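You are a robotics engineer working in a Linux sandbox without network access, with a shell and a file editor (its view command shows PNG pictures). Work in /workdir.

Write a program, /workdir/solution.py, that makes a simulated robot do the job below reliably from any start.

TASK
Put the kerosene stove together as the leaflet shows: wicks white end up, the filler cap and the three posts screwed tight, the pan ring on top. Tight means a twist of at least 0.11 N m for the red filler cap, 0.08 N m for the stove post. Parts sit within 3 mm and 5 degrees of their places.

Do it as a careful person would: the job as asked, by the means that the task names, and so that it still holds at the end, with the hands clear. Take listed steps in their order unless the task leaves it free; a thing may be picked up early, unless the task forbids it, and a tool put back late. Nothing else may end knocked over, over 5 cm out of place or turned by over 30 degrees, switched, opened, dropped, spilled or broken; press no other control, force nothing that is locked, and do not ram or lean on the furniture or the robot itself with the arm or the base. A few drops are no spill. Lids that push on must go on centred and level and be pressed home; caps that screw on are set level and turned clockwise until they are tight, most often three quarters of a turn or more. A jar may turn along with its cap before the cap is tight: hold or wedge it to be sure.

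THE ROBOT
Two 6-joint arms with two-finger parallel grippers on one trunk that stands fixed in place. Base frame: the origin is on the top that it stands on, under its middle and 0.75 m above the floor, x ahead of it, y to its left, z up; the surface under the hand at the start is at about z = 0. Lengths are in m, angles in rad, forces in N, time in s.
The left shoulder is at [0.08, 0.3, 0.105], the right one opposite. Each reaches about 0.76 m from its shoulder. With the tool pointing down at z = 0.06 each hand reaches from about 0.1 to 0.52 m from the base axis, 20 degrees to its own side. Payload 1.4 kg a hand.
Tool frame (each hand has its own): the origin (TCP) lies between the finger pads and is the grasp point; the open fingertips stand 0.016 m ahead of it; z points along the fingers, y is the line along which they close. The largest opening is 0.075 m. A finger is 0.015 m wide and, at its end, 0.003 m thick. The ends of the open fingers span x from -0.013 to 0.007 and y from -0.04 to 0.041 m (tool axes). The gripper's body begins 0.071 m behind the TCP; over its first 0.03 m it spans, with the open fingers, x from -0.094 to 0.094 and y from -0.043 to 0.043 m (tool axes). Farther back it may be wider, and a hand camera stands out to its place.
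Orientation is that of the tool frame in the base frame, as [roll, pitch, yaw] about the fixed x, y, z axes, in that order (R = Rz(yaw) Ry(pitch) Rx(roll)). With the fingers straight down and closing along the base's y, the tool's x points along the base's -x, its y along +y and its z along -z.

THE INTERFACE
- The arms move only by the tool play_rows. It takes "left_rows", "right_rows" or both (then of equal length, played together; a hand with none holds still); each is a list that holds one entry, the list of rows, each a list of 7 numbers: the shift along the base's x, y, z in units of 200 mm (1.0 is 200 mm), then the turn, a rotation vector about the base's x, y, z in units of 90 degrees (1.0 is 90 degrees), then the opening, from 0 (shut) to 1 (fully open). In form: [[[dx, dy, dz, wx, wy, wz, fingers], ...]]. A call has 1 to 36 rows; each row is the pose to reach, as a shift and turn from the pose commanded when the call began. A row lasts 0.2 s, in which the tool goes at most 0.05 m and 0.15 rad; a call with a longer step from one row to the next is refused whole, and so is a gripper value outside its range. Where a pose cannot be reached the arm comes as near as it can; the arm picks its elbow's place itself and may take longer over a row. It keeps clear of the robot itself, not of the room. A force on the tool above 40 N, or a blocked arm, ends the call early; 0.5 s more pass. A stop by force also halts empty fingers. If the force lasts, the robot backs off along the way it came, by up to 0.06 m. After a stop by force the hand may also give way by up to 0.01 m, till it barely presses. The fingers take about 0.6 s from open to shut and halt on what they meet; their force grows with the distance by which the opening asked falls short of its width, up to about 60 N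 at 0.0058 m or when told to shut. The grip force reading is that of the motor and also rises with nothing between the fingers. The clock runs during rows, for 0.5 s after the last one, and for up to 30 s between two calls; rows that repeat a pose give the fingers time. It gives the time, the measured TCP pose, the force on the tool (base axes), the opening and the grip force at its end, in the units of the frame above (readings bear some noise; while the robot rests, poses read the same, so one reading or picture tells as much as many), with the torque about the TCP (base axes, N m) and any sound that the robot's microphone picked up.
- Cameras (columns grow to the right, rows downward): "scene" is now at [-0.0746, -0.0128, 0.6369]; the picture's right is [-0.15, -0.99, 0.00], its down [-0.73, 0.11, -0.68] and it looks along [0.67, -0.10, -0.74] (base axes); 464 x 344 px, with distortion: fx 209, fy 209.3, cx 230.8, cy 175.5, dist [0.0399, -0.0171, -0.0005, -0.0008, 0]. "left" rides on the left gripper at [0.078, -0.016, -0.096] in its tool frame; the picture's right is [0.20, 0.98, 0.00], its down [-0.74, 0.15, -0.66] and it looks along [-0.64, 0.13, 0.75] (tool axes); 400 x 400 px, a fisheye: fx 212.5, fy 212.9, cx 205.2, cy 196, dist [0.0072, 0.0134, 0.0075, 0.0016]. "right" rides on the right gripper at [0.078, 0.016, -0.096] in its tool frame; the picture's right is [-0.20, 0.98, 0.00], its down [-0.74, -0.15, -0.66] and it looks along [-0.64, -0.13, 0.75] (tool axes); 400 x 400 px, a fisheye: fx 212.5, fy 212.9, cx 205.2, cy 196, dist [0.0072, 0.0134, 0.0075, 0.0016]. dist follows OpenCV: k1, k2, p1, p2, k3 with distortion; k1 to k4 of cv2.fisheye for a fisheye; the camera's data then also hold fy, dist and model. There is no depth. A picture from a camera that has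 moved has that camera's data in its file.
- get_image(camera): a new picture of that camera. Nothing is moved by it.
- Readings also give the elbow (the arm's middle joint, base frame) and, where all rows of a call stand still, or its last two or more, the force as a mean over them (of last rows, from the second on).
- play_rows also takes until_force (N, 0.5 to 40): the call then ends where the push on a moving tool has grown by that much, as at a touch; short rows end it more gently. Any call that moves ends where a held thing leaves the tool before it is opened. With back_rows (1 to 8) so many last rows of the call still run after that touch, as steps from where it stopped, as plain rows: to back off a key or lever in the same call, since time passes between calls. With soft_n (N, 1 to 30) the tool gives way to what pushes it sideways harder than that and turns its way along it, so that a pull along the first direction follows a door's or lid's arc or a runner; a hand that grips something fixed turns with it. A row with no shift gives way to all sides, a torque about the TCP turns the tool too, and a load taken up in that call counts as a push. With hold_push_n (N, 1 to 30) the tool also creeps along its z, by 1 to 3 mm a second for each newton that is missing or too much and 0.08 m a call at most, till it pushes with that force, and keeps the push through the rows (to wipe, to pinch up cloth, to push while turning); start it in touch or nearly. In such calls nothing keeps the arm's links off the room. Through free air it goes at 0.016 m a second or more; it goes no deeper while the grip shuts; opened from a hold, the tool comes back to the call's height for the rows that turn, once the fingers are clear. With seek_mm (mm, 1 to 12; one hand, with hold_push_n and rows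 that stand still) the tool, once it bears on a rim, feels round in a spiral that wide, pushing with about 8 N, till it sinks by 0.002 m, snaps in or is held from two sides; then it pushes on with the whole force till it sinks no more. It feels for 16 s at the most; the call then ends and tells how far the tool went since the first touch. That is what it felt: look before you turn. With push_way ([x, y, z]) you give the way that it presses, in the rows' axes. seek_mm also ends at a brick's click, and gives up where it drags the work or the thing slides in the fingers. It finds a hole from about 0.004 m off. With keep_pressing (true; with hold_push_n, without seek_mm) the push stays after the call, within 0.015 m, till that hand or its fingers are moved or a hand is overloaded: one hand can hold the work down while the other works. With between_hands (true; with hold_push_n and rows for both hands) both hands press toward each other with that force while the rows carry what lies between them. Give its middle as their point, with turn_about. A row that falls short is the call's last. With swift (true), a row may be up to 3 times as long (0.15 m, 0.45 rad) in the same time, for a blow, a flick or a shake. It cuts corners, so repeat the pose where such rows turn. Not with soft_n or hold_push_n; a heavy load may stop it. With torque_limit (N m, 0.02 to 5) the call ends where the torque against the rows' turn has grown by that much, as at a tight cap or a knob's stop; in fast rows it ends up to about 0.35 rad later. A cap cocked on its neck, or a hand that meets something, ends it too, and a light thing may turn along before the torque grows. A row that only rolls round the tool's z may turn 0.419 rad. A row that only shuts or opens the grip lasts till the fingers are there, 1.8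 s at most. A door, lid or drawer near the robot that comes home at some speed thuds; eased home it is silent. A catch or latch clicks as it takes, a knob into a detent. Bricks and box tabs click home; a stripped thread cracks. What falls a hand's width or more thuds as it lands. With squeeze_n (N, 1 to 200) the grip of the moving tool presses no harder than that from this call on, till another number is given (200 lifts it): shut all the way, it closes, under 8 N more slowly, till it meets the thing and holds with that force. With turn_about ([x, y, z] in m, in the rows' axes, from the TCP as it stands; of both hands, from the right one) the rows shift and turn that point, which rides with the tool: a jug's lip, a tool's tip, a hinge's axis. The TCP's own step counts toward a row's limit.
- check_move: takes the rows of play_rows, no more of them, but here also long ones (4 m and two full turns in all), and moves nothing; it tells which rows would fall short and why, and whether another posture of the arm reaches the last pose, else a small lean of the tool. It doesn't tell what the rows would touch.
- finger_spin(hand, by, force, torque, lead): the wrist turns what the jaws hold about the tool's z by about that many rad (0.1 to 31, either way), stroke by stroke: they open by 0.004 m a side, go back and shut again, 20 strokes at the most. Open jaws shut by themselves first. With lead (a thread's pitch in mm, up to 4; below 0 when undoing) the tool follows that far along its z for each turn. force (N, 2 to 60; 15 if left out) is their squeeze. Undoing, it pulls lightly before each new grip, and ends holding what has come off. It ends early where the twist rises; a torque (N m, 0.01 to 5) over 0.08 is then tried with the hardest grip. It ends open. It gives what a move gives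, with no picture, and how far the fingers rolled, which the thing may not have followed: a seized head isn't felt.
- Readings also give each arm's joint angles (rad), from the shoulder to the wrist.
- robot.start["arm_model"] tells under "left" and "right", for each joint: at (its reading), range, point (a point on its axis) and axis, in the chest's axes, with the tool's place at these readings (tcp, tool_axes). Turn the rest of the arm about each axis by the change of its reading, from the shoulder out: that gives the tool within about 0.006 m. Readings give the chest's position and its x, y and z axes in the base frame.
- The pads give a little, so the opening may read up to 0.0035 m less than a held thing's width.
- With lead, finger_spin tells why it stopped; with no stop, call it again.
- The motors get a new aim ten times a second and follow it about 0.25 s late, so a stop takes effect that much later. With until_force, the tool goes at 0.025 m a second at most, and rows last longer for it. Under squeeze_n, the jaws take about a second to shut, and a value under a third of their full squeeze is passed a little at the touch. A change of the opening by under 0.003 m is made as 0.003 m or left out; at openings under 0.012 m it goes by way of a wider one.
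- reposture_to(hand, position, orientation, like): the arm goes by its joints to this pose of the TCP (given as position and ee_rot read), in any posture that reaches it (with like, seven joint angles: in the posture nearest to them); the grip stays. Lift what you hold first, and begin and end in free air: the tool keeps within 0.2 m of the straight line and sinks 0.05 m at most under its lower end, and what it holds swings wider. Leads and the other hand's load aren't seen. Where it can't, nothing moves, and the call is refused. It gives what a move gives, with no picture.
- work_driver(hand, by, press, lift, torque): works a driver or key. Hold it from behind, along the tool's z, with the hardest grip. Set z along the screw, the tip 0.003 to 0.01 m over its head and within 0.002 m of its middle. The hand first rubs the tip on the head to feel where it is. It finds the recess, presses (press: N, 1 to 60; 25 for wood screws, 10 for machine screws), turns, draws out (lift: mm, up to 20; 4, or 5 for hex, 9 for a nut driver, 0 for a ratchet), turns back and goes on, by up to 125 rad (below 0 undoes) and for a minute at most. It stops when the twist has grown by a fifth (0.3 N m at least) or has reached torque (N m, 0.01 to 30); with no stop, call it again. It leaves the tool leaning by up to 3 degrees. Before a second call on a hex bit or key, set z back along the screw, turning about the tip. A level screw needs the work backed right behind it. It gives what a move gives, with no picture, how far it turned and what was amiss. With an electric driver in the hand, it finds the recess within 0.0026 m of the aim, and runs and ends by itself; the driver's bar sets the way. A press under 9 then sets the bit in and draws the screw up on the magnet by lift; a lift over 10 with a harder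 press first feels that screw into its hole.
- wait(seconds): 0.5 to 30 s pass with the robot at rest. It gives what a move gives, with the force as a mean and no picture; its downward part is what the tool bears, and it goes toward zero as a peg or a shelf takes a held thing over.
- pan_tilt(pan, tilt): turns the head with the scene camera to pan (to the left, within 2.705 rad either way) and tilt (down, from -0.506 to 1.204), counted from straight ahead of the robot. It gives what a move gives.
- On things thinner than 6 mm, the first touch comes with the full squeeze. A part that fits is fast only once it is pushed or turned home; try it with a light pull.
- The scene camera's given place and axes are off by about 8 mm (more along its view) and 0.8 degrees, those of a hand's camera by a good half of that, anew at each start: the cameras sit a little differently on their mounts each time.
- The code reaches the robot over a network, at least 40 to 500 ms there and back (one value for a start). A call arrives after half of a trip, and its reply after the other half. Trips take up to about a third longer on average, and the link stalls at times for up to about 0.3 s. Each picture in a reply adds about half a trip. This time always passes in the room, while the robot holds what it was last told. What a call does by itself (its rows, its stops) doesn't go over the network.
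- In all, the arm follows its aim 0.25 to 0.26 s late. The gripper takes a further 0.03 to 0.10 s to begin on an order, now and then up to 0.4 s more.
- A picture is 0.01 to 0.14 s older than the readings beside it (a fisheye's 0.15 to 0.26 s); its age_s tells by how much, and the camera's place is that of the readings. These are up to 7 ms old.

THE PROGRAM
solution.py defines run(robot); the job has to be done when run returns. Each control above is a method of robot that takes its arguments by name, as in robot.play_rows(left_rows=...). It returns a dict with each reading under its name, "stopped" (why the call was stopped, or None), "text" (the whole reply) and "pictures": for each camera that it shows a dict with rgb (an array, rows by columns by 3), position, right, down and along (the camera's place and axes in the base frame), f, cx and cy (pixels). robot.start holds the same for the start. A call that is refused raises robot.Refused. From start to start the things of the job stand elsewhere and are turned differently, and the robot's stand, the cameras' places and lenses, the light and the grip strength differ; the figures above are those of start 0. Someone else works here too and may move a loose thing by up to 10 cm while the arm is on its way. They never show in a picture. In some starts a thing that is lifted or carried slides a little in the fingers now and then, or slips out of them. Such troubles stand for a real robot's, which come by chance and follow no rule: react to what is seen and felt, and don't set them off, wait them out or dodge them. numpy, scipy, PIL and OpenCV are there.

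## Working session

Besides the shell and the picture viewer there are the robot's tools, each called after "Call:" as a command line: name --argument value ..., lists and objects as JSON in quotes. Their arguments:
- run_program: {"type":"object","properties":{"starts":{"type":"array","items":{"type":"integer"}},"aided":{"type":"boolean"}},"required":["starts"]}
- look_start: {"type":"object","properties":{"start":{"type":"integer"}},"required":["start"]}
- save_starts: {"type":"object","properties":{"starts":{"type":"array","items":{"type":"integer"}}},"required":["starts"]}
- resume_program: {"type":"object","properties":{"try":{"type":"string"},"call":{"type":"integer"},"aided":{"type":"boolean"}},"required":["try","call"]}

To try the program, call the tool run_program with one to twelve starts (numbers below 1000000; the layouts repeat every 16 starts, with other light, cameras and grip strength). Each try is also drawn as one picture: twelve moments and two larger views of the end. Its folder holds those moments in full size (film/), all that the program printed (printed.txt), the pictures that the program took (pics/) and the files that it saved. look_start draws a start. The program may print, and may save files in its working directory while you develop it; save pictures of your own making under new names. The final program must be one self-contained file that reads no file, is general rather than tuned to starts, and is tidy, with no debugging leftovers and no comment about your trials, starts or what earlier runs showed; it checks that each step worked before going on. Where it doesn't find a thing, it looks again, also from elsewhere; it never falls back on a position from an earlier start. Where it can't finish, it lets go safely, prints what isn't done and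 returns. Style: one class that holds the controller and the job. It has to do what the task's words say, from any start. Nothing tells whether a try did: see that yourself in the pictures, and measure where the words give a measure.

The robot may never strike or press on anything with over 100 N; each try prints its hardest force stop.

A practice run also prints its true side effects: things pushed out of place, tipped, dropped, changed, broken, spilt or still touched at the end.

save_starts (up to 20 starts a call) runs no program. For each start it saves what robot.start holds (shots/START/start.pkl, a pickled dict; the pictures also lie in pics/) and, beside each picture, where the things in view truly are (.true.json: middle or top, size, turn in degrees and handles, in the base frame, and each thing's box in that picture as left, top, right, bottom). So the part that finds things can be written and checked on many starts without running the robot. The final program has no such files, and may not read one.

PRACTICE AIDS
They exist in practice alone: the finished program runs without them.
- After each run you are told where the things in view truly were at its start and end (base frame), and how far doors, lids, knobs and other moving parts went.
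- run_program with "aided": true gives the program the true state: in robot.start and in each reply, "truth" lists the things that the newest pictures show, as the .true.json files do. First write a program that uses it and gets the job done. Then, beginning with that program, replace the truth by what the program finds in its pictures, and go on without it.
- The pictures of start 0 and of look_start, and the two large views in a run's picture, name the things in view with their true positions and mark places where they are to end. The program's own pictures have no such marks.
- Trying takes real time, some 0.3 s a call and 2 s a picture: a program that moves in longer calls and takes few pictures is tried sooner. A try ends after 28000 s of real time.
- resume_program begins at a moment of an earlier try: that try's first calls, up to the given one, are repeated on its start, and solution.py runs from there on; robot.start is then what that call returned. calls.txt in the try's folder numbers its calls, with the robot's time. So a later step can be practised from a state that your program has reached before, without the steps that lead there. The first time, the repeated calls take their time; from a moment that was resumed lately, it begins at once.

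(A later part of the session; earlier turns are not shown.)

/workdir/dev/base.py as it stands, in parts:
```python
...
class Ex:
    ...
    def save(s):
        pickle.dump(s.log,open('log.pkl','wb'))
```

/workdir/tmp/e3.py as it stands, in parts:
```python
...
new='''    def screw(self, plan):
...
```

```bash
cd /workdir; grep -n "isn't where it was" -B45 -A6 solution.py | sed -n 1,150p; ls runs/031_start156/pics | grep png | tr '\n' ' '
```

```text
1189-        self.shift_stove(moved(self.tank.pose, creep))
1190-
1191-    def find_stove(self):
1192-        """Makes sure of the stove's place: the parked hands judge between the scene camera's and the believed one."""
1193-        for arm in self.arms:
1194-            self.park(arm)
1195-        scene = make_view(self.robot.get_image(camera="scene")["pictures"]["scene"])
1196-        guesses = []
1197-        for pose in [tank.pose for tank in (find_tank(scene, yaw_of(self.tank.pose), 45 * DEG), self.tank) if tank]:
1198-            self.shift_stove(pose)
1199-            views = [self.see_stove(arm, span=2.5 * DEG) for arm in self.arms]
1200-            guesses.append(Data(pose=pose, views=views, matched=sum(view.matched for view in views if view.sure)))
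1201-        best = max(guesses, key=lambda guess: guess.matched)
1202-        self.shift_stove(best.pose)
1203-        self.follow_stove(best.views)
1204-
1205-    def grip_spread(self, arm):
1206-        """The covariance of a held part's pose: it slides and swings along the pads more easily than across them."""
1207-        tool, wobble = tool_pose(arm), 0.006 + 0.2 * HOLDS[arm.held.kind].wall
1208-        axes, lever = tool[:3, :3].T, spot(arm.held.pose) - placed(tool, PINCH)
1209-        shifts = np.pad(axes, ((0, 0), (0, 3))) * [[0.0018], [0.0012], [0.0018]]
1210-        swings = np.c_[np.cross(axes, lever), axes] * [[wobble], [0.02], [wobble]]
1211-        return shifts.T @ shifts + swings.T @ swings
1212-
1213-    def find_grip(self, arm, views):
1214-        """Measures how the held part sits in the fingers, also if it has slid far down between them."""
1215-        body, slides = arm.held, np.arange(0, 0.028, 0.0005)
1216-        body.pose = tool_pose(arm) @ arm.grip
1217-        track(body, views, self.world(), self.grip_spread(arm))
1218-        trials, far = body.pose @ make_pose(-np.outer(slides, UP)), slides > 0.004
1219-        best = (support(body, trials, views, self.world(), spacing=2) - 12 * far).argmax()
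1220-        if far[best]:
1221-            body.pose = trials[best]
1222-            track(body, views, self.world(), self.grip_spread(arm))
1223-        arm.grip = inverse(tool_pose(arm)) @ body.pose
1224-
1225-    def find_held(self, arm, before, behind):
1226-        """Measures the hand and its part beside the stove, with both hands' cameras.
1227-
1228-        The part's edges are those that its own hand's camera had before too, and that the other didn't have behind it.
1229-        """
1230-        body = arm.held
1231-        body.pose = tool_pose(arm) @ arm.grip
1232-        own, side = self.see_stove(arm), self.see_stove(self.other(arm))
1233-        if not (own.sure or side.sure):
1234:            raise RuntimeError("the stove isn't where it was")
1235-        arm.bias = own.pose @ inverse(eye_pose(arm)) @ arm.bias
1236-        own.grain = own.grain * (0.35 + 0.65 * shared_edges(own, before))
1237-        side.grain = side.grain * (1 - 0.8 * shared_edges(side, behind))
1238-        carry = AXES.copy()
1239-        carry[:3, 3:] = np.cross(spot(own.pose) - spot(tool_pose(arm) @ arm.grip), np.eye(3)).T
1240-        hand_spread = 2 * carry @ own.doubt @ carry.T
--
1255-        return (np.minimum(room / 0.015, 1) + 2 * np.minimum(room / 0.004 - 1, 0) - 0.1 * roll ** 2
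1256-                + np.minimum(margin, 0.3) + 4 * np.minimum(margin - 0.2, 0) + 20 * np.minimum(margin - 0.08, 0))
1257-
1258-    def plan(self, arm, body, site):
1259-        """The best way for an arm to take a part and to put it at its site: the grip, and how both are turned."""
1260-        hold = HOLDS[body.kind]
1261-        turns = yawed(np.arange(0, 2 * np.pi - 0.01, SYMMETRY.get(body.kind, 10 * DEG)))
1262-        if hold.wall and body.pose[2, 2] < 0.5:
1263-            turns = np.vstack([turns, turns @ make_pose(body.shape.height * UP, turn([np.pi, 0, 0]))])
1264-        sites = site @ (turns if body.kind == "ring" else yawed(np.arange(36) * 10 * DEG))
1265-        if body.kind == "ring":
1266-            spots = [(polar(0.058, FINS[0], hold.height), FINS[0] + flip) for flip in (0, np.pi)]
1267-        else:
1268-            spots = [([0, side * hold.wall, hold.height], 0.0) for side in ((-1, 1) if hold.wall else (0,))]
1269-        options, seats, own_side = [], self.tank.pose @ sites, min(2 * arm.side * spot(body.pose)[1], 0.2)
1270-        for pitch in hold.pitches:
1271-            for place, heading in spots:
1272-                grip = pointing(place, heading, pitch) @ make_pose(-PINCH)
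1273-                taking = self.ease(arm, body.pose @ turns, grip, (0, 0.04), hold.opening, body)
1274-                putting = self.ease(arm, seats, grip, (hold.rest, hold.entry + 0.01, hold.over), hold.release, body)
1275-                sweeps = np.zeros(len(sites))
1276-                if hold.thread:
1277-                    turning = self.ease(arm, seats, grip, (hold.seat, hold.rest), hold.release, body)
1278-                    wide, short = [np.min([np.roll(turning, k) for k in range(-n, n + 1)], 0) for n in (6, 3)]
1279-                    putting = np.minimum(putting, np.maximum(wide, short - 0.8))
1280-                    sweeps = np.where(wide > short - 0.8, 120, 60) * DEG
1281-                best = putting.argmax()
1282-                score = min(taking.max(), putting[best]) + 0.2 * (taking.max() + putting[best]) + own_side
1283-                options.append(Data(score=score, blocked=taking.max() < -5, arm=arm, body=body, grip=grip,
1284-                                    turn=turns[taking.argmax()], site=sites[best], sweep=sweeps[best],
1285-                                    on_thread=False, screwed=False, tries=0))
1286-        return max(options, key=lambda option: option.score)
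1287-
1288-    def pick(self, plan):
1289-        """Grips a loose part."""
1290-        arm, body, hold = plan.arm, plan.body, HOLDS[plan.body.kind]
1291-        body.pose = body.pose @ plan.turn
1292-        arm.opening = hold.opening
1293-        self.make_way(arm, body.pose @ plan.grip)
1294-        self.travel(arm, body.pose @ raised(plan.grip, 0.04))
1295-        view = self.look(arm)
1296-        upright = spread(0.0018, 0.001, rise=0.0005, yaw=0.03 * (body.kind in SYMMETRY))
1297-        track(body, [view], self.world(), upright if body.pose[2, 2] > np.cos(4 * DEG) else spread(0.003, 0.02))
1298-        if certainty(body, [view], self.world()) < CERTAIN:
1299-            self.forget(body)
1300:            raise RuntimeError(f"the {hold.name} isn't where it was")
1301-        body.origin, goal = body.pose, body.pose @ plan.grip
1302-        self.glide(arm, body.pose @ raised(plan.grip, 0.002), 0.5)
1303-        self.settle(arm, goal, PINCH, 0.0018)
1304-        self.set_fingers(arm, 0.0, squeeze_n=hold.squeeze)
1305-        self.forget(body)
1306-        if not self.grips(arm, body):
--
1313-        foot = within(self.tank.pose, spot(tool_pose(arm) @ arm.grip))
1314-        on_stove = np.hypot(*foot[:2]) < 0.12
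1315-        level = HOLDS[arm.held.kind].over if on_stove else spot(arm.held.origin)[2] - BOARD_LEVEL + 0.045
1316-        self.lift(arm, max(level - foot[2], 0.005))
1317-
1318-    def goal(self, arm, site, level):
1319-        """The tool's pose that brings the held part's foot to a level over its site."""
1320-        return self.tank.pose @ raised(site, level) @ inverse(arm.grip)
1321-
1322-    def dip(self, arm, q, depth):
1323-        """The joint angles that lower the part by the shoulder alone, which keeps it in line best."""
1324-        pose, pivots, axes = true_chain(arm, q)
1325-        return q - AXES[1] * depth / jacobian(spot(pose @ arm.grip), pivots, axes)[2, 1]
1326-
1327-    def lower(self, arm, level):
1328-        """Dips the held part's foot to a level above the board."""
1329-        height = within(self.tank.pose, spot(tool_pose(arm) @ arm.grip))[2]
1330-        self.follow(arm, np.array([arm.q, self.dip(arm, arm.q, height - level)]), 0.15, free=False)
1331-
1332-    def line_up(self, arm, site, backdrops):
1333-        """Brings the held part to where a dip takes it into its guide."""
1334-        hold = HOLDS[arm.held.kind]
1335-        for _ in range(4):
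1336-            self.find_held(arm, *backdrops)
1337-            height = within(self.tank.pose, spot(arm.held.pose))[2] - hold.entry
1338-            entering = joints_for(arm, self.goal(arm, site, hold.entry), arm.q)[0]
1339-            goal = tool_pose(arm, self.dip(arm, entering, -np.clip(height, hold.hover - 0.006, hold.hover)))
1340-            miss = np.linalg.norm(move_between(arm.held.pose, goal @ arm.grip) * [1, 1, 0.5, 0.05, 0.05, 0.02])
1341-            if miss > 0.006:
1342-                self.glide(arm, goal, 0.3)
1343-            self.settle(arm, goal, spot(arm.grip), hold.play, hold.levers)
1344-            if miss < 0.002 + hold.play:
1345-                return
1346-
1347-    def put(self, plan):
1348-        """Brings the held part to its site and lowers it onto its guide."""
1349-        arm, body, site, hold = plan.arm, plan.body, plan.site, HOLDS[plan.body.kind]
1350-        stops = joints_for(arm, np.array([self.goal(arm, site, level) for level in (hold.entry, hold.over)]))[0]
1351-        self.watch(self.other(arm), plan, stops)
1352-        behind = self.see_stove(self.other(arm))
1353-        self.follow_stove([behind])
1354-        self.travel(arm, self.goal(arm, site, hold.over))
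1355-        body.pose = tool_pose(arm) @ arm.grip
1356-        before = self.see_stove(arm)
000_left.png 000_right.png 000_scene.png 005_left.png 008_left.png 010_left.png 013_left.png 015_left.png 018_left.png 020_right.png 023_right.png 026_right.png 029_right.png 031_right.png 034_right.png 037_left.png 043_scene.png 044_left.png 045_right.png 046_left.png 047_right.png 050_left.png 052_left.png 055_left.png 060_scene.png 061_left.png 062_right.png 063_left.png 064_right.png 066_left.png 069_left.png 071_left.png 075_right.png 078_left.png 084_scene.png 085_left.png 086_right.png 087_left.png 088_right.png 090_left.png 093_left.png 095_left.png 099_right.png 101_left.png 105_left.png 107_left.png 110_left.png 114_scene.png 115_left.png 116_right.png 117_left.png 118_right.png 120_left.png 122_left.png 125_left.png 128_right.png 130_left.png 134_left.png 136_left.png 139_left.png 143_scene.png 144_left.png 145_right.png 146_left.png 147_right.png 149_left.png 151_left.png 153_left.png 157_right.png 159_left.png 163_left.png 165_left.png 167_left.png 172_scene.png 173_left.png 174_right.png 175_left.png 176_right.png 178_left.png 180_left.png 182_left.png 186_right.png 188_left.png 191_left.png 194_left.png 196_left.png 
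```

View /workdir/runs/031_start154/film.png

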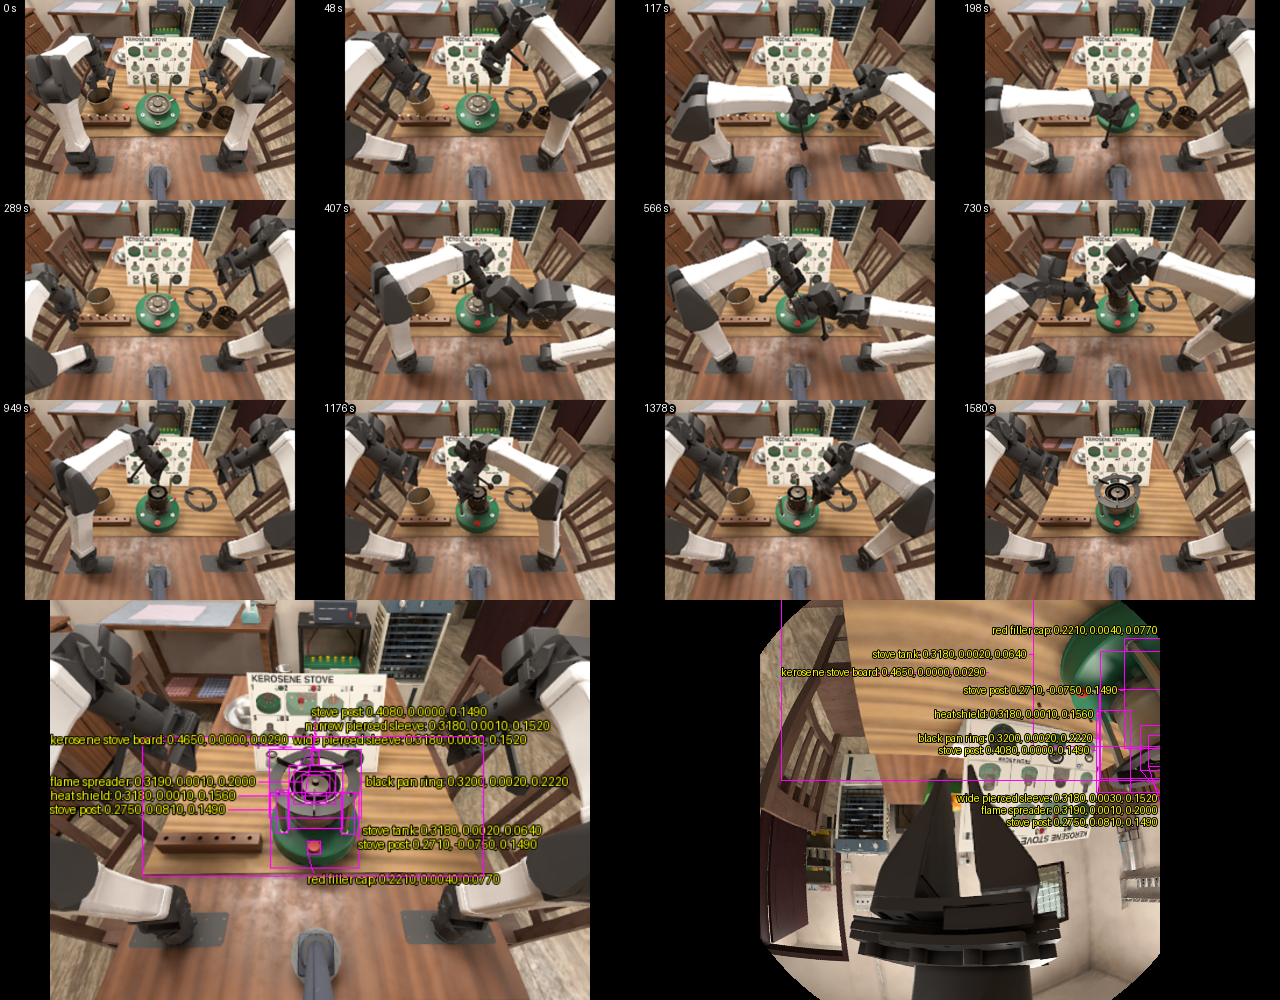

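```bash
cd /workdir; ls -ld --time-style=full-iso runs/* | awk '{print $6,$7,$9}' | cut -c1-19,30- | sort | tail -n 75; sed -n 1400,1569p solution.py
```

```text
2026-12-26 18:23:54 runs/015_start32
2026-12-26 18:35:53 runs/015_start34
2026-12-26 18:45:13 runs/015_start35
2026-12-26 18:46:43 runs/015_start44
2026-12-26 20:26:25 runs/016_start56
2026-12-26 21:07:43 runs/016_start52
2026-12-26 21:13:35 runs/016_start55
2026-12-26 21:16:30 runs/016_start53
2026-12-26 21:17:11 runs/016_start58
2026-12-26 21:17:40 runs/016_start63
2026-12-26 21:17:44 runs/016_start48
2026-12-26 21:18:28 runs/016_start59
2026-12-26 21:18:30 runs/016_start62
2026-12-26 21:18:48 runs/016_start57
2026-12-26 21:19:08 runs/016_start50
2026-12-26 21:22:16 runs/016_start60
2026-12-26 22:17:51 runs/017_start52
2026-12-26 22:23:41 runs/018_start52
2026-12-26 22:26:27 runs/019_start52
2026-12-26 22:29:04 runs/020_start52
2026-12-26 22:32:09 runs/021_start52
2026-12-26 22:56:08 runs/022_start52
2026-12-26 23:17:51 runs/023_start52
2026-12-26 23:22:31 runs/024_start52
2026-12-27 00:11:41 runs/025_start52
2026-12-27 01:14:11 runs/026_start111
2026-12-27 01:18:15 runs/026_start107
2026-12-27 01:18:16 runs/026_start108
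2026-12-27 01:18:34 runs/026_start100
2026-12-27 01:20:20 runs/026_start106
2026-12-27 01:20:31 runs/026_start110
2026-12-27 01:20:49 runs/026_start103
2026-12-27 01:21:45 runs/026_start104
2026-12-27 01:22:46 runs/026_start101
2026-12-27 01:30:47 runs/026_start102
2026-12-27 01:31:00 runs/026_start109
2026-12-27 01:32:28 runs/026_start105
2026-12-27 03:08:15 runs/027_start127
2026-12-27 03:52:02 runs/027_start126
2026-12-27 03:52:45 runs/027_start119
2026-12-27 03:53:25 runs/027_start116
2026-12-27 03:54:00 runs/027_start113
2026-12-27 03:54:23 runs/027_start118
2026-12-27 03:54:34 runs/027_start117
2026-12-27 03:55:28 runs/027_start124
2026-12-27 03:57:50 runs/027_start125
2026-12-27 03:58:05 runs/027_start115
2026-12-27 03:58:51 runs/027_start114
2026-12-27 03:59:55 runs/027_start112
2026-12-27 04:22:02 runs/028_start127
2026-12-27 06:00:53 runs/029_start136
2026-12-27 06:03:40 runs/029_start138
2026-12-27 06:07:49 runs/029_start142
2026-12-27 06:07:58 runs/029_start129
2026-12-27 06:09:29 runs/029_start137
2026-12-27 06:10:04 runs/029_start128
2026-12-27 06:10:45 runs/029_start143
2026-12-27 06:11:38 runs/029_start130
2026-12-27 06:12:52 runs/029_start139
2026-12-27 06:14:03 runs/029_start131
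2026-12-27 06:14:06 runs/029_start141
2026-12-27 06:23:20 runs/029_start133
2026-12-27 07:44:17 runs/030_start136
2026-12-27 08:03:32 runs/031_start156
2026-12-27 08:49:33 runs/031_start148
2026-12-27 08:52:52 runs/031_start158
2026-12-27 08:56:10 runs/031_start154
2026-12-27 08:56:39 runs/031_start155
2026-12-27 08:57:15 runs/031_start152
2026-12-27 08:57:36 runs/031_start144
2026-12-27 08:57:43 runs/031_start151
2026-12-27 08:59:32 runs/031_start145
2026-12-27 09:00:33 runs/031_start150
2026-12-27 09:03:47 runs/031_start159
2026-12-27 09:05:13 runs/031_start147
            return yaw_of(inverse(self.tank.pose @ plan.site) @ tool_pose(plan.arm) @ plan.arm.grip)

        hold, start = HOLDS[plan.body.kind], angle()
        level = np.interp(plan.body.turned, [0, hold.thread], [hold.rest, hold.seat])
        goals = self.goal(plan.arm, plan.site @ yawed(np.linspace(start, end, 16)), level)
        self.trace(plan.arm, goals, pace, free=False, **options)
        return start - angle()

    def stroke(self, plan, sweep, pace, **options):
        """Turns a part clockwise, with a new grip unless it has just been set on."""
        arm, body, hold = plan.arm, plan.body, HOLDS[plan.body.kind]
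        if body.turned:
            arm.opening = hold.release
            self.swing(plan, sweep / 2, 3.2, swift=True)
        arm.opening = 0.0
        body.turned += max(self.swing(plan, -sweep / 2, pace, **options), 0.05)
        if not self.grips(arm, body):
            raise RuntimeError(f"the {arm.hand} hand has lost its grip on the {hold.name}")

    def screw(self, plan):
        """Runs a part down its thread with a light grip, and turns it on with a firm one until it is tight.

        Joint friction can mimic the rise of the twist, above all as a stroke sets out. So a short stroke without a
        limit follows each rise: the grip slides round a tight part, and the twist can be read at the stroke's end.
        """
        arm, body, hold, squeeze = plan.arm, plan.body, HOLDS[plan.body.kind], 30
        self.park(self.other(arm))
        arm.held = None
        self.loose.append(body)
        while body.turned + plan.sweep < hold.thread - 10 * DEG:
            self.stroke(plan, plan.sweep, 2.4, swift=True, squeeze_n=15)
        for _ in range(20):
            sweep = plan.sweep if body.turned < hold.thread else 60 * DEG
            self.stroke(plan, sweep, 1.2, squeeze_n=squeeze, torque_limit=TWIST_RISE)
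            if "torque" in str(self.reply["stopped"]):
                self.stroke(plan, 25 * DEG, 1.2, squeeze_n=squeeze)
            twist = self.reply[arm.hand + "_moment"][2]
            if twist >= TIGHT:
                plan.screwed = True
                return
            squeeze += 3 * (twist > TIGHT / 2)
        raise RuntimeError(f"the {hold.name} won't get tight")

    # The job

    def forget(self, body):
        self.loose = [other for other in self.loose if other is not body]

    def lacks(self, kind):
        """Whether a part of this kind is unaccounted for."""
        bodies = self.world() + [arm.held for arm in self.arms if arm.held]
        return sum(body.kind == kind for body in bodies) < sum(step[0] == kind for step in STEPS)

    def near(self, place, site, distance):
        return np.hypot(*within(self.tank.pose @ site, place)[:2]) < distance

    def check_seat(self, plan):
        """Looks for a part at its site. It counts as fitted if it sits right, and as loose if it is there otherwise."""
        body, hold = plan.body, HOLDS[plan.body.kind]
        self.forget(body)
        seat = body.pose = self.tank.pose @ raised(plan.site, hold.seat)
        views = [self.see_stove(arm, body) for arm in self.arms]
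        track(body, views, self.world(), spread(0.0012, 0.012, rise=0.003, yaw=0.2 * (body.kind == "post")))
        miss = move_between(seat, body.pose)
        if certainty(body, views, self.world()) < LIKELY:
            print(f"the {hold.name} isn't at its site")
            return False
        lean = np.hypot(*miss[3:5])
        high = miss[2] > 0.003 or miss[2] + lean * body.shape.radius > 0.005
        if high or lean > 4 * DEG or np.hypot(*miss[:2]) > 0.007 or (hold.thread and not plan.screwed):
            print(f"the {hold.name} isn't home")
            body.turned *= not plan.screwed
            self.loose.append(body)
            return False
        body.pose = moved(seat, miss * ([0, 0, 0, 0, 0, 1] if hold.thread else [1, 1, 1, 0, 0, 0]))
        self.fitted.append(body)
        self.follow_stove(views)
        return True

    def choose(self, kind, site, last_seen, attempt):
        """The best plan for the next part of a kind; one that is at the site already comes first."""
        found = self.look_for(kind, last_seen, attempt) if self.lacks(kind) else []
        bodies = [body for body in self.loose if body.kind == kind]
        if not bodies:
            raise RuntimeError(f"no {HOLDS[kind].name} is to be found")
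        there = [body for body in bodies if self.near(spot(body.pose), site, 0.015)]
        plans = [self.plan(arm, body, site) for arm in self.arms for body in there or found or bodies]
        plan = max(plans, key=lambda plan: plan.score)
        if plan.blocked:
            self.forget(plan.body)
            raise RuntimeError(f"no hand can get at the {HOLDS[kind].name}")
        if there and HOLDS[kind].thread:
            level = within(self.tank.pose, spot(plan.body.pose))[2]
            plan.on_thread, plan.turn, plan.body.pose = True, np.eye(4), self.tank.pose @ raised(plan.site, level)
        return plan

    def back_off(self, plan):
        """Gets clear after a mishap, and makes sure of where the stove is and of what a hand has met."""
        arm = plan.arm
        if arm.held:
            self.lift_clear(arm)
        elif arm.opening == 0 or spot(tool_pose(arm))[2] < 0.2:
            self.let_go(arm, max(arm.opening, HOLDS[plan.body.kind].release))
        arm.bias = np.eye(4)
        self.find_stove()
        while self.bumps:
            self.review(self.bumps.pop())

    def mount(self, kind, site):
        """Fetches a part of a kind and fits it at its site, with a few tries."""
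        hold, plan, last_seen = HOLDS[kind], None, spot(self.tank.pose)
        stands_well = SHAPES[kind].radius > SHAPES[kind].height / 4
        for attempt in range(7):
            try:
                if plan:
                    last_seen = spot(tool_pose(plan.arm))
                    self.back_off(plan)
                    if attempt in (2, 4) and plan.arm.held and stands_well:
                        self.set_down(plan.arm)
                    if self.lacks(kind) and self.near(last_seen, site, 0.09):
                        self.watch(plan.arm, plan, self.other(plan.arm).q[None])
                        if self.check_seat(plan):
                            return
                if not (plan and plan.arm.held):
                    plan = self.choose(kind, site, last_seen, attempt)
                    self.pick(plan)
                    if not plan.on_thread:
                        self.lift_clear(plan.arm)
                if not plan.on_thread:
                    self.put(plan)
                if hold.thread:
                    self.screw(plan)
                self.let_go(plan.arm, hold.release)
                if self.check_seat(plan):
                    return
            except (RuntimeError, self.robot.Refused) as trouble:
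                print(trouble)
        raise RuntimeError(f"the {hold.name} can't be fitted")

    def withdraw(self, arm):
        """Leaves a hand empty and clear of the stove."""
        for attempt in range(3):
            try:
                if attempt:
                    self.lift(arm, 0.02)
                if arm.held:
                    self.set_down(arm)
                elif arm.opening == 0:
                    self.let_go(arm, arm.gap + 0.012)
                return self.park(arm)
            except (RuntimeError, self.robot.Refused) as trouble:
                print(trouble)

    def build(self):
        """Does the leaflet's steps in their order, and says which are left if one of them fails."""
        try:
            self.survey(self.learn_arms())
            for kind, place in STEPS:
                self.mount(kind, make_pose(place * [1, 1, 0]))
        except (RuntimeError, self.robot.Refused) as trouble:
            left = ", ".join(HOLDS[kind].name for kind, _ in STEPS[len(self.fitted):])
            print(f"Stopped: {trouble}. Not fitted: {left}.")
        else:
            print("The stove is assembled.")
        for arm in self.arms if self.tank else ():
            self.withdraw(arm)


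def run(robot):
    StoveBuilder(robot).build()
```

```bash
cd /workdir; python3 - <<'E'
from PIL import Image, ImageDraw
names="043_scene 055_left 060_scene 061_left 066_left 069_left 071_left 078_left 090_left 093_left 101_left 105_left".split()
W=Image.new("RGB",(1600,1200))
for i,n in enumerate(names):
    im=Image.open(f"runs/031_start156/pics/{n}.png").convert("RGB").resize((400,400))
    ImageDraw.Draw(im).text((4,4),n,fill=(255,255,0))
    W.paste(im,(i%4*400,i//4*400))
W.save("tmp/m156.png")
E
sed -n 40,115p runs/031_start156/calls.txt | tr '\n' ';'; sed -n 1025,1190p solution.py
```

```text
40 116.6 s play_rows;41 116.9 s get_image;42 122.5 s play_rows;43 122.8 s get_image;44 124.0 s play_rows;45 127.0 s play_rows;46 130.7 s play_rows;47 131.0 s get_image;48 131.6 s get_image;49 132.1 s get_image;50 132.6 s get_image;51 133.2 s get_image;52 137.0 s play_rows;53 137.3 s get_image;54 140.7 s play_rows;55 141.1 s get_image;56 144.7 s play_rows;57 145.1 s get_image;58 148.6 s play_rows;59 152.6 s play_rows;60 153.0 s get_image;61 158.6 s play_rows;62 158.9 s get_image;63 160.2 s play_rows;64 163.3 s play_rows;65 167.0 s play_rows;66 171.0 s play_rows;67 171.3 s get_image;68 171.9 s get_image;69 172.5 s get_image;70 173.1 s get_image;71 173.6 s get_image;72 177.5 s play_rows;73 177.8 s get_image;74 181.3 s play_rows;75 181.6 s get_image;76 185.2 s play_rows;77 185.5 s get_image;78 188.9 s play_rows;79 192.9 s play_rows;80 193.2 s get_image;81 196.4 s play_rows;82 196.8 s get_image;83 201.0 s play_rows;84 205.0 s play_rows;85 205.4 s get_image;86 209.0 s play_rows;87 209.3 s get_image;88 216.6 s play_rows;89 216.9 s get_image;90 218.2 s play_rows;91 221.2 s play_rows;92 224.8 s play_rows;93 225.1 s get_image;94 225.7 s get_image;95 226.3 s get_image;96 226.8 s get_image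;97 227.4 s get_image;98 231.3 s play_rows;99 231.7 s get_image;100 235.1 s play_rows;101 235.4 s get_image;102 238.9 s play_rows;103 239.2 s get_image;104 242.6 s play_rows;105 246.6 s play_rows;106 247.0 s get_image;107 250.2 s play_rows;108 250.5 s get_image;109 254.7 s play_rows;110 258.7 s play_rows;111 259.0 s get_image;112 262.6 s play_rows;113 263.0 s get_image;114 270.3 s play_rows;115 270.6 s get_image;            raise RuntimeError(f"the {arm.hand} hand can't reach its goal")
        path = self.find_way(arm, end)
        if not self.follow(arm, path, 1.5):
            raise self.bump(arm)
        if arm.adrift:
            self.regain(arm)
        elif np.linalg.norm(spot(tool_pose(arm)) - spot(goal)) > HELD_UP:
            self.follow(arm, path[::-1], 0.8)
            raise self.bump(arm)

    def bearing(self, arm, place):
        """The heading from an arm's base to a place."""
        way = place - arm.pivots[0]
        return np.arctan2(way[..., 1], way[..., 0])

    def posture(self, arm, heading, reach, height, pitch, swing=0.0, roll=0.0):
        """A tool pose given round the arm's base; the last three angles are in degrees, mirrored for the right arm."""
        place = arm.pivots[0] * [1, 1, 0] + polar(reach, heading, height)
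        return pointing(place, heading + arm.side * swing * DEG, pitch * DEG) @ yawed(arm.side * roll * DEG)

    def park(self, arm):
        """Takes a hand out of the way, to where its camera still sees the stove."""
        goal = self.posture(arm, 0.0, 0.26, 0.25, 30, -25)
        if np.abs(move_between(tool_pose(arm), goal)).max() > 0.05:
            self.travel(arm, goal)

    def make_way(self, arm, pose, clearance=0.04):
        """Parks the other arm if it is near a pose that this one is about to take."""
        q, local = joints_for(arm, pose)[0], self.balls(arm, FULL_GAP)
        if self.elbow_room(arm, q, local, self.other(arm).q) < min(self.room(arm, q, local), clearance):
            self.park(self.other(arm))

    # Looking

    def look(self, arm):
        """A picture from a hand's camera, with both hands masked."""
        view = make_view(self.robot.get_image(camera=arm.hand)["pictures"][arm.hand])
        view.pose, view.arm, view.q = eye_pose(arm), arm, arm.q
        for each in self.arms:
            for corners in hand_pieces(each):
                cover(view, corners)
        return view

    def learn_arms(self):
        """Finds the tank, then measures each arm's errors from pictures of it; returns those pictures."""
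        self.tank = find_tank(make_view(self.robot.start["pictures"]["scene"]))
        for arm in self.arms:
            now = tool_pose(arm)
            self.glide(arm, pointing(spot(now) + 0.1 * UP, self.bearing(arm, spot(now)), 25 * DEG), 0.7)
        if self.tank is None:
            raise RuntimeError("the tank isn't in sight")
        views = []
        for arm in self.arms:
            arm.opening = FULL_GAP
            for aside, *posture in LOOKOUTS:
                heading = self.bearing(arm, spot(self.tank.pose)) + arm.side * aside * DEG
                self.travel(arm, self.posture(arm, heading, *posture))
                view = self.look(arm)
                views.append(view)
                if register(view, [self.tank], [], (4 if arm.sightings else 9) * DEG):
                    arm.sightings.append((arm.q, view.pose, view.doubt))
                    calibrate(arm)
            if len(arm.sightings) < 4:
                raise RuntimeError(f"the {arm.hand} camera doesn't make out the tank")
        for view in views:
            view.pose = eye_pose(view.arm, view.q)
        return views

    def add_loose(self, bodies):
        """Notes parts that were found, and under each wick its piece of the rack."""
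        self.loose += bodies
        self.loose += [make_body("rack", raised(body.pose, -RACK_LEVEL)) for body in bodies if body.kind == "wick"]

    def survey(self, views):
        """Finds all parts in the pictures, the large ones first."""
        for kind in ("ring", "shield", "wide", "narrow", "spreader", "post", "cap", "wick"):
            self.add_loose(find_parts(kind, sum(step[0] == kind for step in STEPS), views, self.world()))

    def look_round(self, place):
        """Yields more and more pictures of the board, first from where a place is seen best."""
        posts = [(arm, self.posture(arm, arm.side * aside * DEG, *rest))
                 for arm in self.arms for aside, *rest in SEARCH_POSTS]
        posts.sort(key=lambda post: np.linalg.norm((placed(post[1], np.array([-0.06, 0, 0.1])) - place)[:2]))
        views = []
        for arm, pose in posts[:14]:
            if not arm.held and self.room(arm, joints_for(arm, pose)[0], hand_balls(arm, FULL_GAP)) > 0.02:
                arm.opening = FULL_GAP
                self.make_way(arm, pose)
                self.travel(arm, pose)
                views.append(self.look(arm))
                yield views

    def look_for(self, kind, place, attempt):
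        """Searches the board for a missing part, from more sides at each attempt; lists what it found."""
        for views in self.look_round(place):
            if len(views) in (2, 4, 7, 10) and len(views) >= min(2 * attempt, 7):
                found = find_parts(kind, 1, views, self.world())
                if not found and len(views) >= 7 and SHAPES[kind].radius > 0.04:
                    found = find_fallen(kind, views, self.world(), place)
                if found:
                    self.add_loose(found)
                    return found
        return []

    def review(self, place):
        """Looks at the larger parts round a place, and finds again those that have been moved."""
        views = max(islice(self.look_round(place), 4), key=len, default=[])
        for body in self.loose if views else ():
            near = np.hypot(*(spot(body.pose) - place)[:2]) < 0.25
            if near and body.shape.radius > 0.025 and certainty(body, views, self.world()) < CERTAIN / 2:
                for found in find_parts(body.kind, 1, views, [other for other in self.world() if other is not body]):
                    body.pose = found.pose

    def watch(self, arm, plan, other_q):
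        """Brings a free hand's camera to where it sees a part's site from the side, across the other camera's view."""
        focus = placed(self.tank.pose, spot(plan.site) + HOLDS[plan.body.kind].entry * UP)
        choices = grid((AXES[0], 60, 15), (AXES[1], 0.045, 0.03), (AXES[2], 0.06, 0.03), (AXES[3], 15, 10))
        turns, backs, ups, pitches = choices[:, :4].T
        headings = self.bearing(arm, focus) + turns * DEG
        poses = pointing(focus + polar(-0.12 - backs, headings, 0.08 + ups), headings, (35 + pitches) * DEG)
        poses = np.concatenate([tool_pose(arm)[None], poses])
        q, margin = joints_for(arm, poses)
        eyes = eye_pose(arm, q)
        sight = focus - spot(eyes)
        other_sight = focus - spot(eye_pose(self.other(arm), other_q[0]))
        crossing = np.abs(np.cross(unit(sight * [1, 1, 0]), unit(other_sight * [1, 1, 0]))[:, 2])
        x, y, z = (sight[:, None] @ poses[:, :3, :3])[:, 0].T
        askew = np.maximum(np.abs(np.arctan2([-x, y], z).T / DEG - [16, 0]) - [9, 25], 0).sum(1)
        score = (crossing - 6 * np.linalg.norm(sight, axis=1) + np.minimum(0.5 * unit(-sight)[:, 2], 0.3)
                 - 0.1 * askew - 10 * np.maximum(0.15 - margin, 0))
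        score[0] += 0.3
        best = np.argsort(-score)[:150]
        room = np.min([self.elbow_room(arm, q[best], self.balls(arm, FULL_GAP), each) for each in other_q], 0)
        score = score[best] - 100 * np.maximum(0.02 - room, 0)
        round_focus = focus + polar(0.012, np.arange(8) * np.pi / 4, 0.003)
        score -= [2 * hidden(round_focus, eye, self.world()).mean() for eye in spot(eyes[best])]
        if best[score.argmax()] > 0:
            arm.opening = FULL_GAP
            self.make_way(arm, poses[best[score.argmax()]], 0.025)
            self.travel(arm, poses[best[score.argmax()]])

    def see_stove(self, arm, part=None, span=1.5 * DEG):
        """A hand's picture, its camera's pose corrected by the stove's outline, of which a part may hide some."""
        view = self.look(arm)
        marks, screens = [self.tank], [body for body in [part] + [each.held for each in self.arms] if body]
        for body in self.fitted:
            vague = body.kind == "wick" or body.kind == "post" and distance_to([body], spot(view.pose)[None]) < 0.06
            (screens if vague else marks).append(body)
        screens = [make_body(body.kind, body.pose, halo=0.003) for body in screens]
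        view.sure = register(view, marks, self.loose + screens, span)
        if not view.sure:
            view.pose, view.doubt = eye_pose(arm), spread(0.003, 0.004)
        return view

    def shift_stove(self, pose):
        """Takes the tank, with all that is fitted to it, to stand at a new place and yaw."""
        change = yawed(yaw_of(pose), np.r_[spot(pose)[:2], BOARD_LEVEL]) @ inverse(self.tank.pose)
        for body in [self.tank] + self.fitted:
            body.pose = change @ body.pose

    def follow_stove(self, views):
        """Takes up the stove's creep, as far as corrected pictures show it."""
        poses = [eye_pose(view.arm, view.q) @ inverse(view.pose) @ self.tank.pose for view in views if view.sure]
        creep = sum((move_between(self.tank.pose, pose) for pose in poses), np.zeros(6)) / (len(poses) + 0.5)
        self.shift_stove(moved(self.tank.pose, creep))
```

View /workdir/tmp/m156.png

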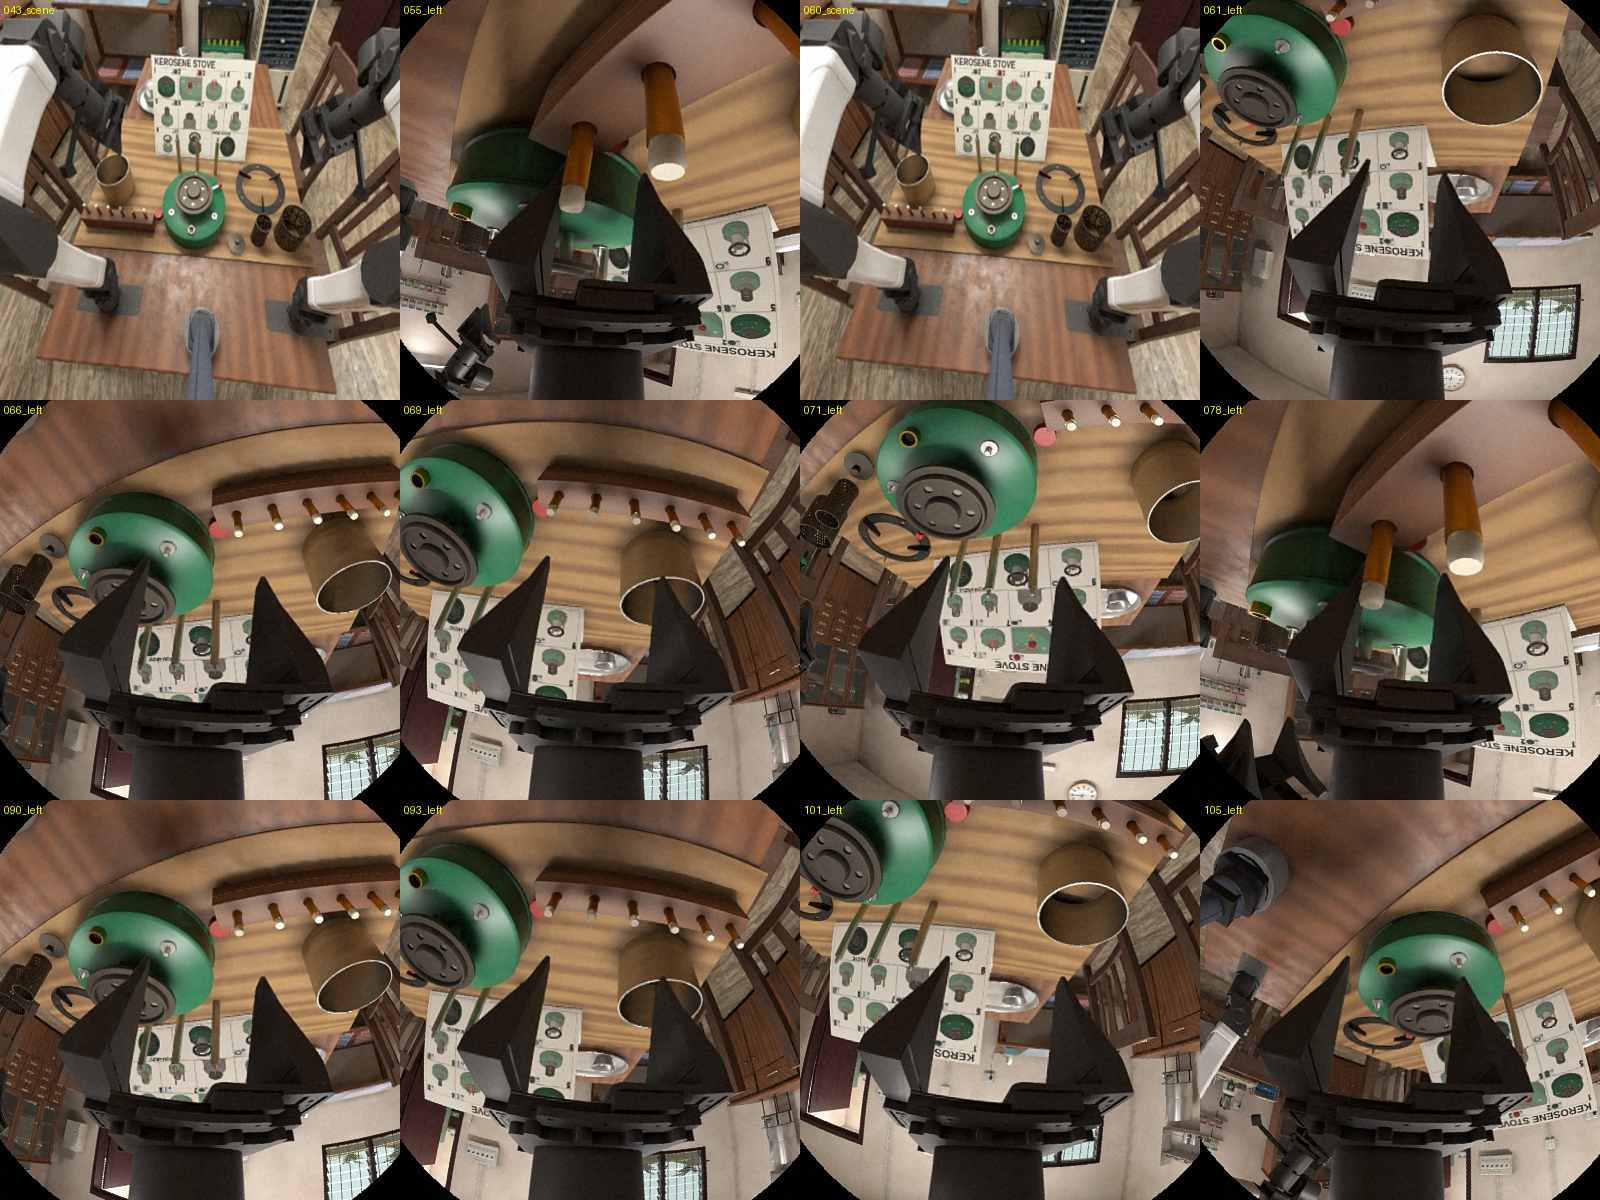

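```bash
cd /workdir; cmp solution.py old/clean_031.py && echo "identical to the tried file"; python3 -m py_compile solution.py && echo compiles; grep -nE "^(import|from|class) " solution.py; echo "-- leftovers:"; grep -nEi "open\(|pickle|truth|imwrite|\.save\(|debug|todo|start [0-9]|trial run|earlier run" solution.py; echo "-- printed:"; for d in runs/031_start*; do echo "== $d"; sort $d/printed.txt | uniq -c; done
```

```text
identical to the tried file
compiles
2:from itertools import islice
3:from types import SimpleNamespace as Data
5:import cv2
6:import numpy as np
7:from scipy.linalg import block_diag
8:from scipy.optimize import least_squares
9:from scipy.spatial.distance import cdist
10:from scipy.spatial.transform import Rotation
838:class StoveBuilder:
-- leftovers:
-- printed:
== runs/031_start144
      1 Stopped: the heat shield can't be fitted. Not fitted: heat shield, pan ring.
      7 the right hand is held up
== runs/031_start145
      1 The stove is assembled.
== runs/031_start147
      1 The stove is assembled.
      1 the narrow sleeve slipped out of the right hand
      1 the wide sleeve isn't where it was
== runs/031_start148
      1 The stove is assembled.
== runs/031_start150
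      1 The stove is assembled.
      1 the narrow sleeve slipped out of the right hand
== runs/031_start151
      1 The stove is assembled.
== runs/031_start152
      1 The stove is assembled.
== runs/031_start154
      1 The stove is assembled.
      1 the narrow sleeve slipped out of the right hand
      1 the wide sleeve isn't where it was
== runs/031_start155
      1 The stove is assembled.
== runs/031_start156
      1 Stopped: the filler cap can't be fitted. Not fitted: filler cap, wick, wick, wick, wick, wick, wick, narrow sleeve, wide sleeve, flame spreader, post, post, post, heat shield, pan ring.
      7 the filler cap isn't where it was
== runs/031_start158
      1 The stove is assembled.
== runs/031_start159
      1 The stove is assembled.
      1 the flame spreader isn't where it was
```

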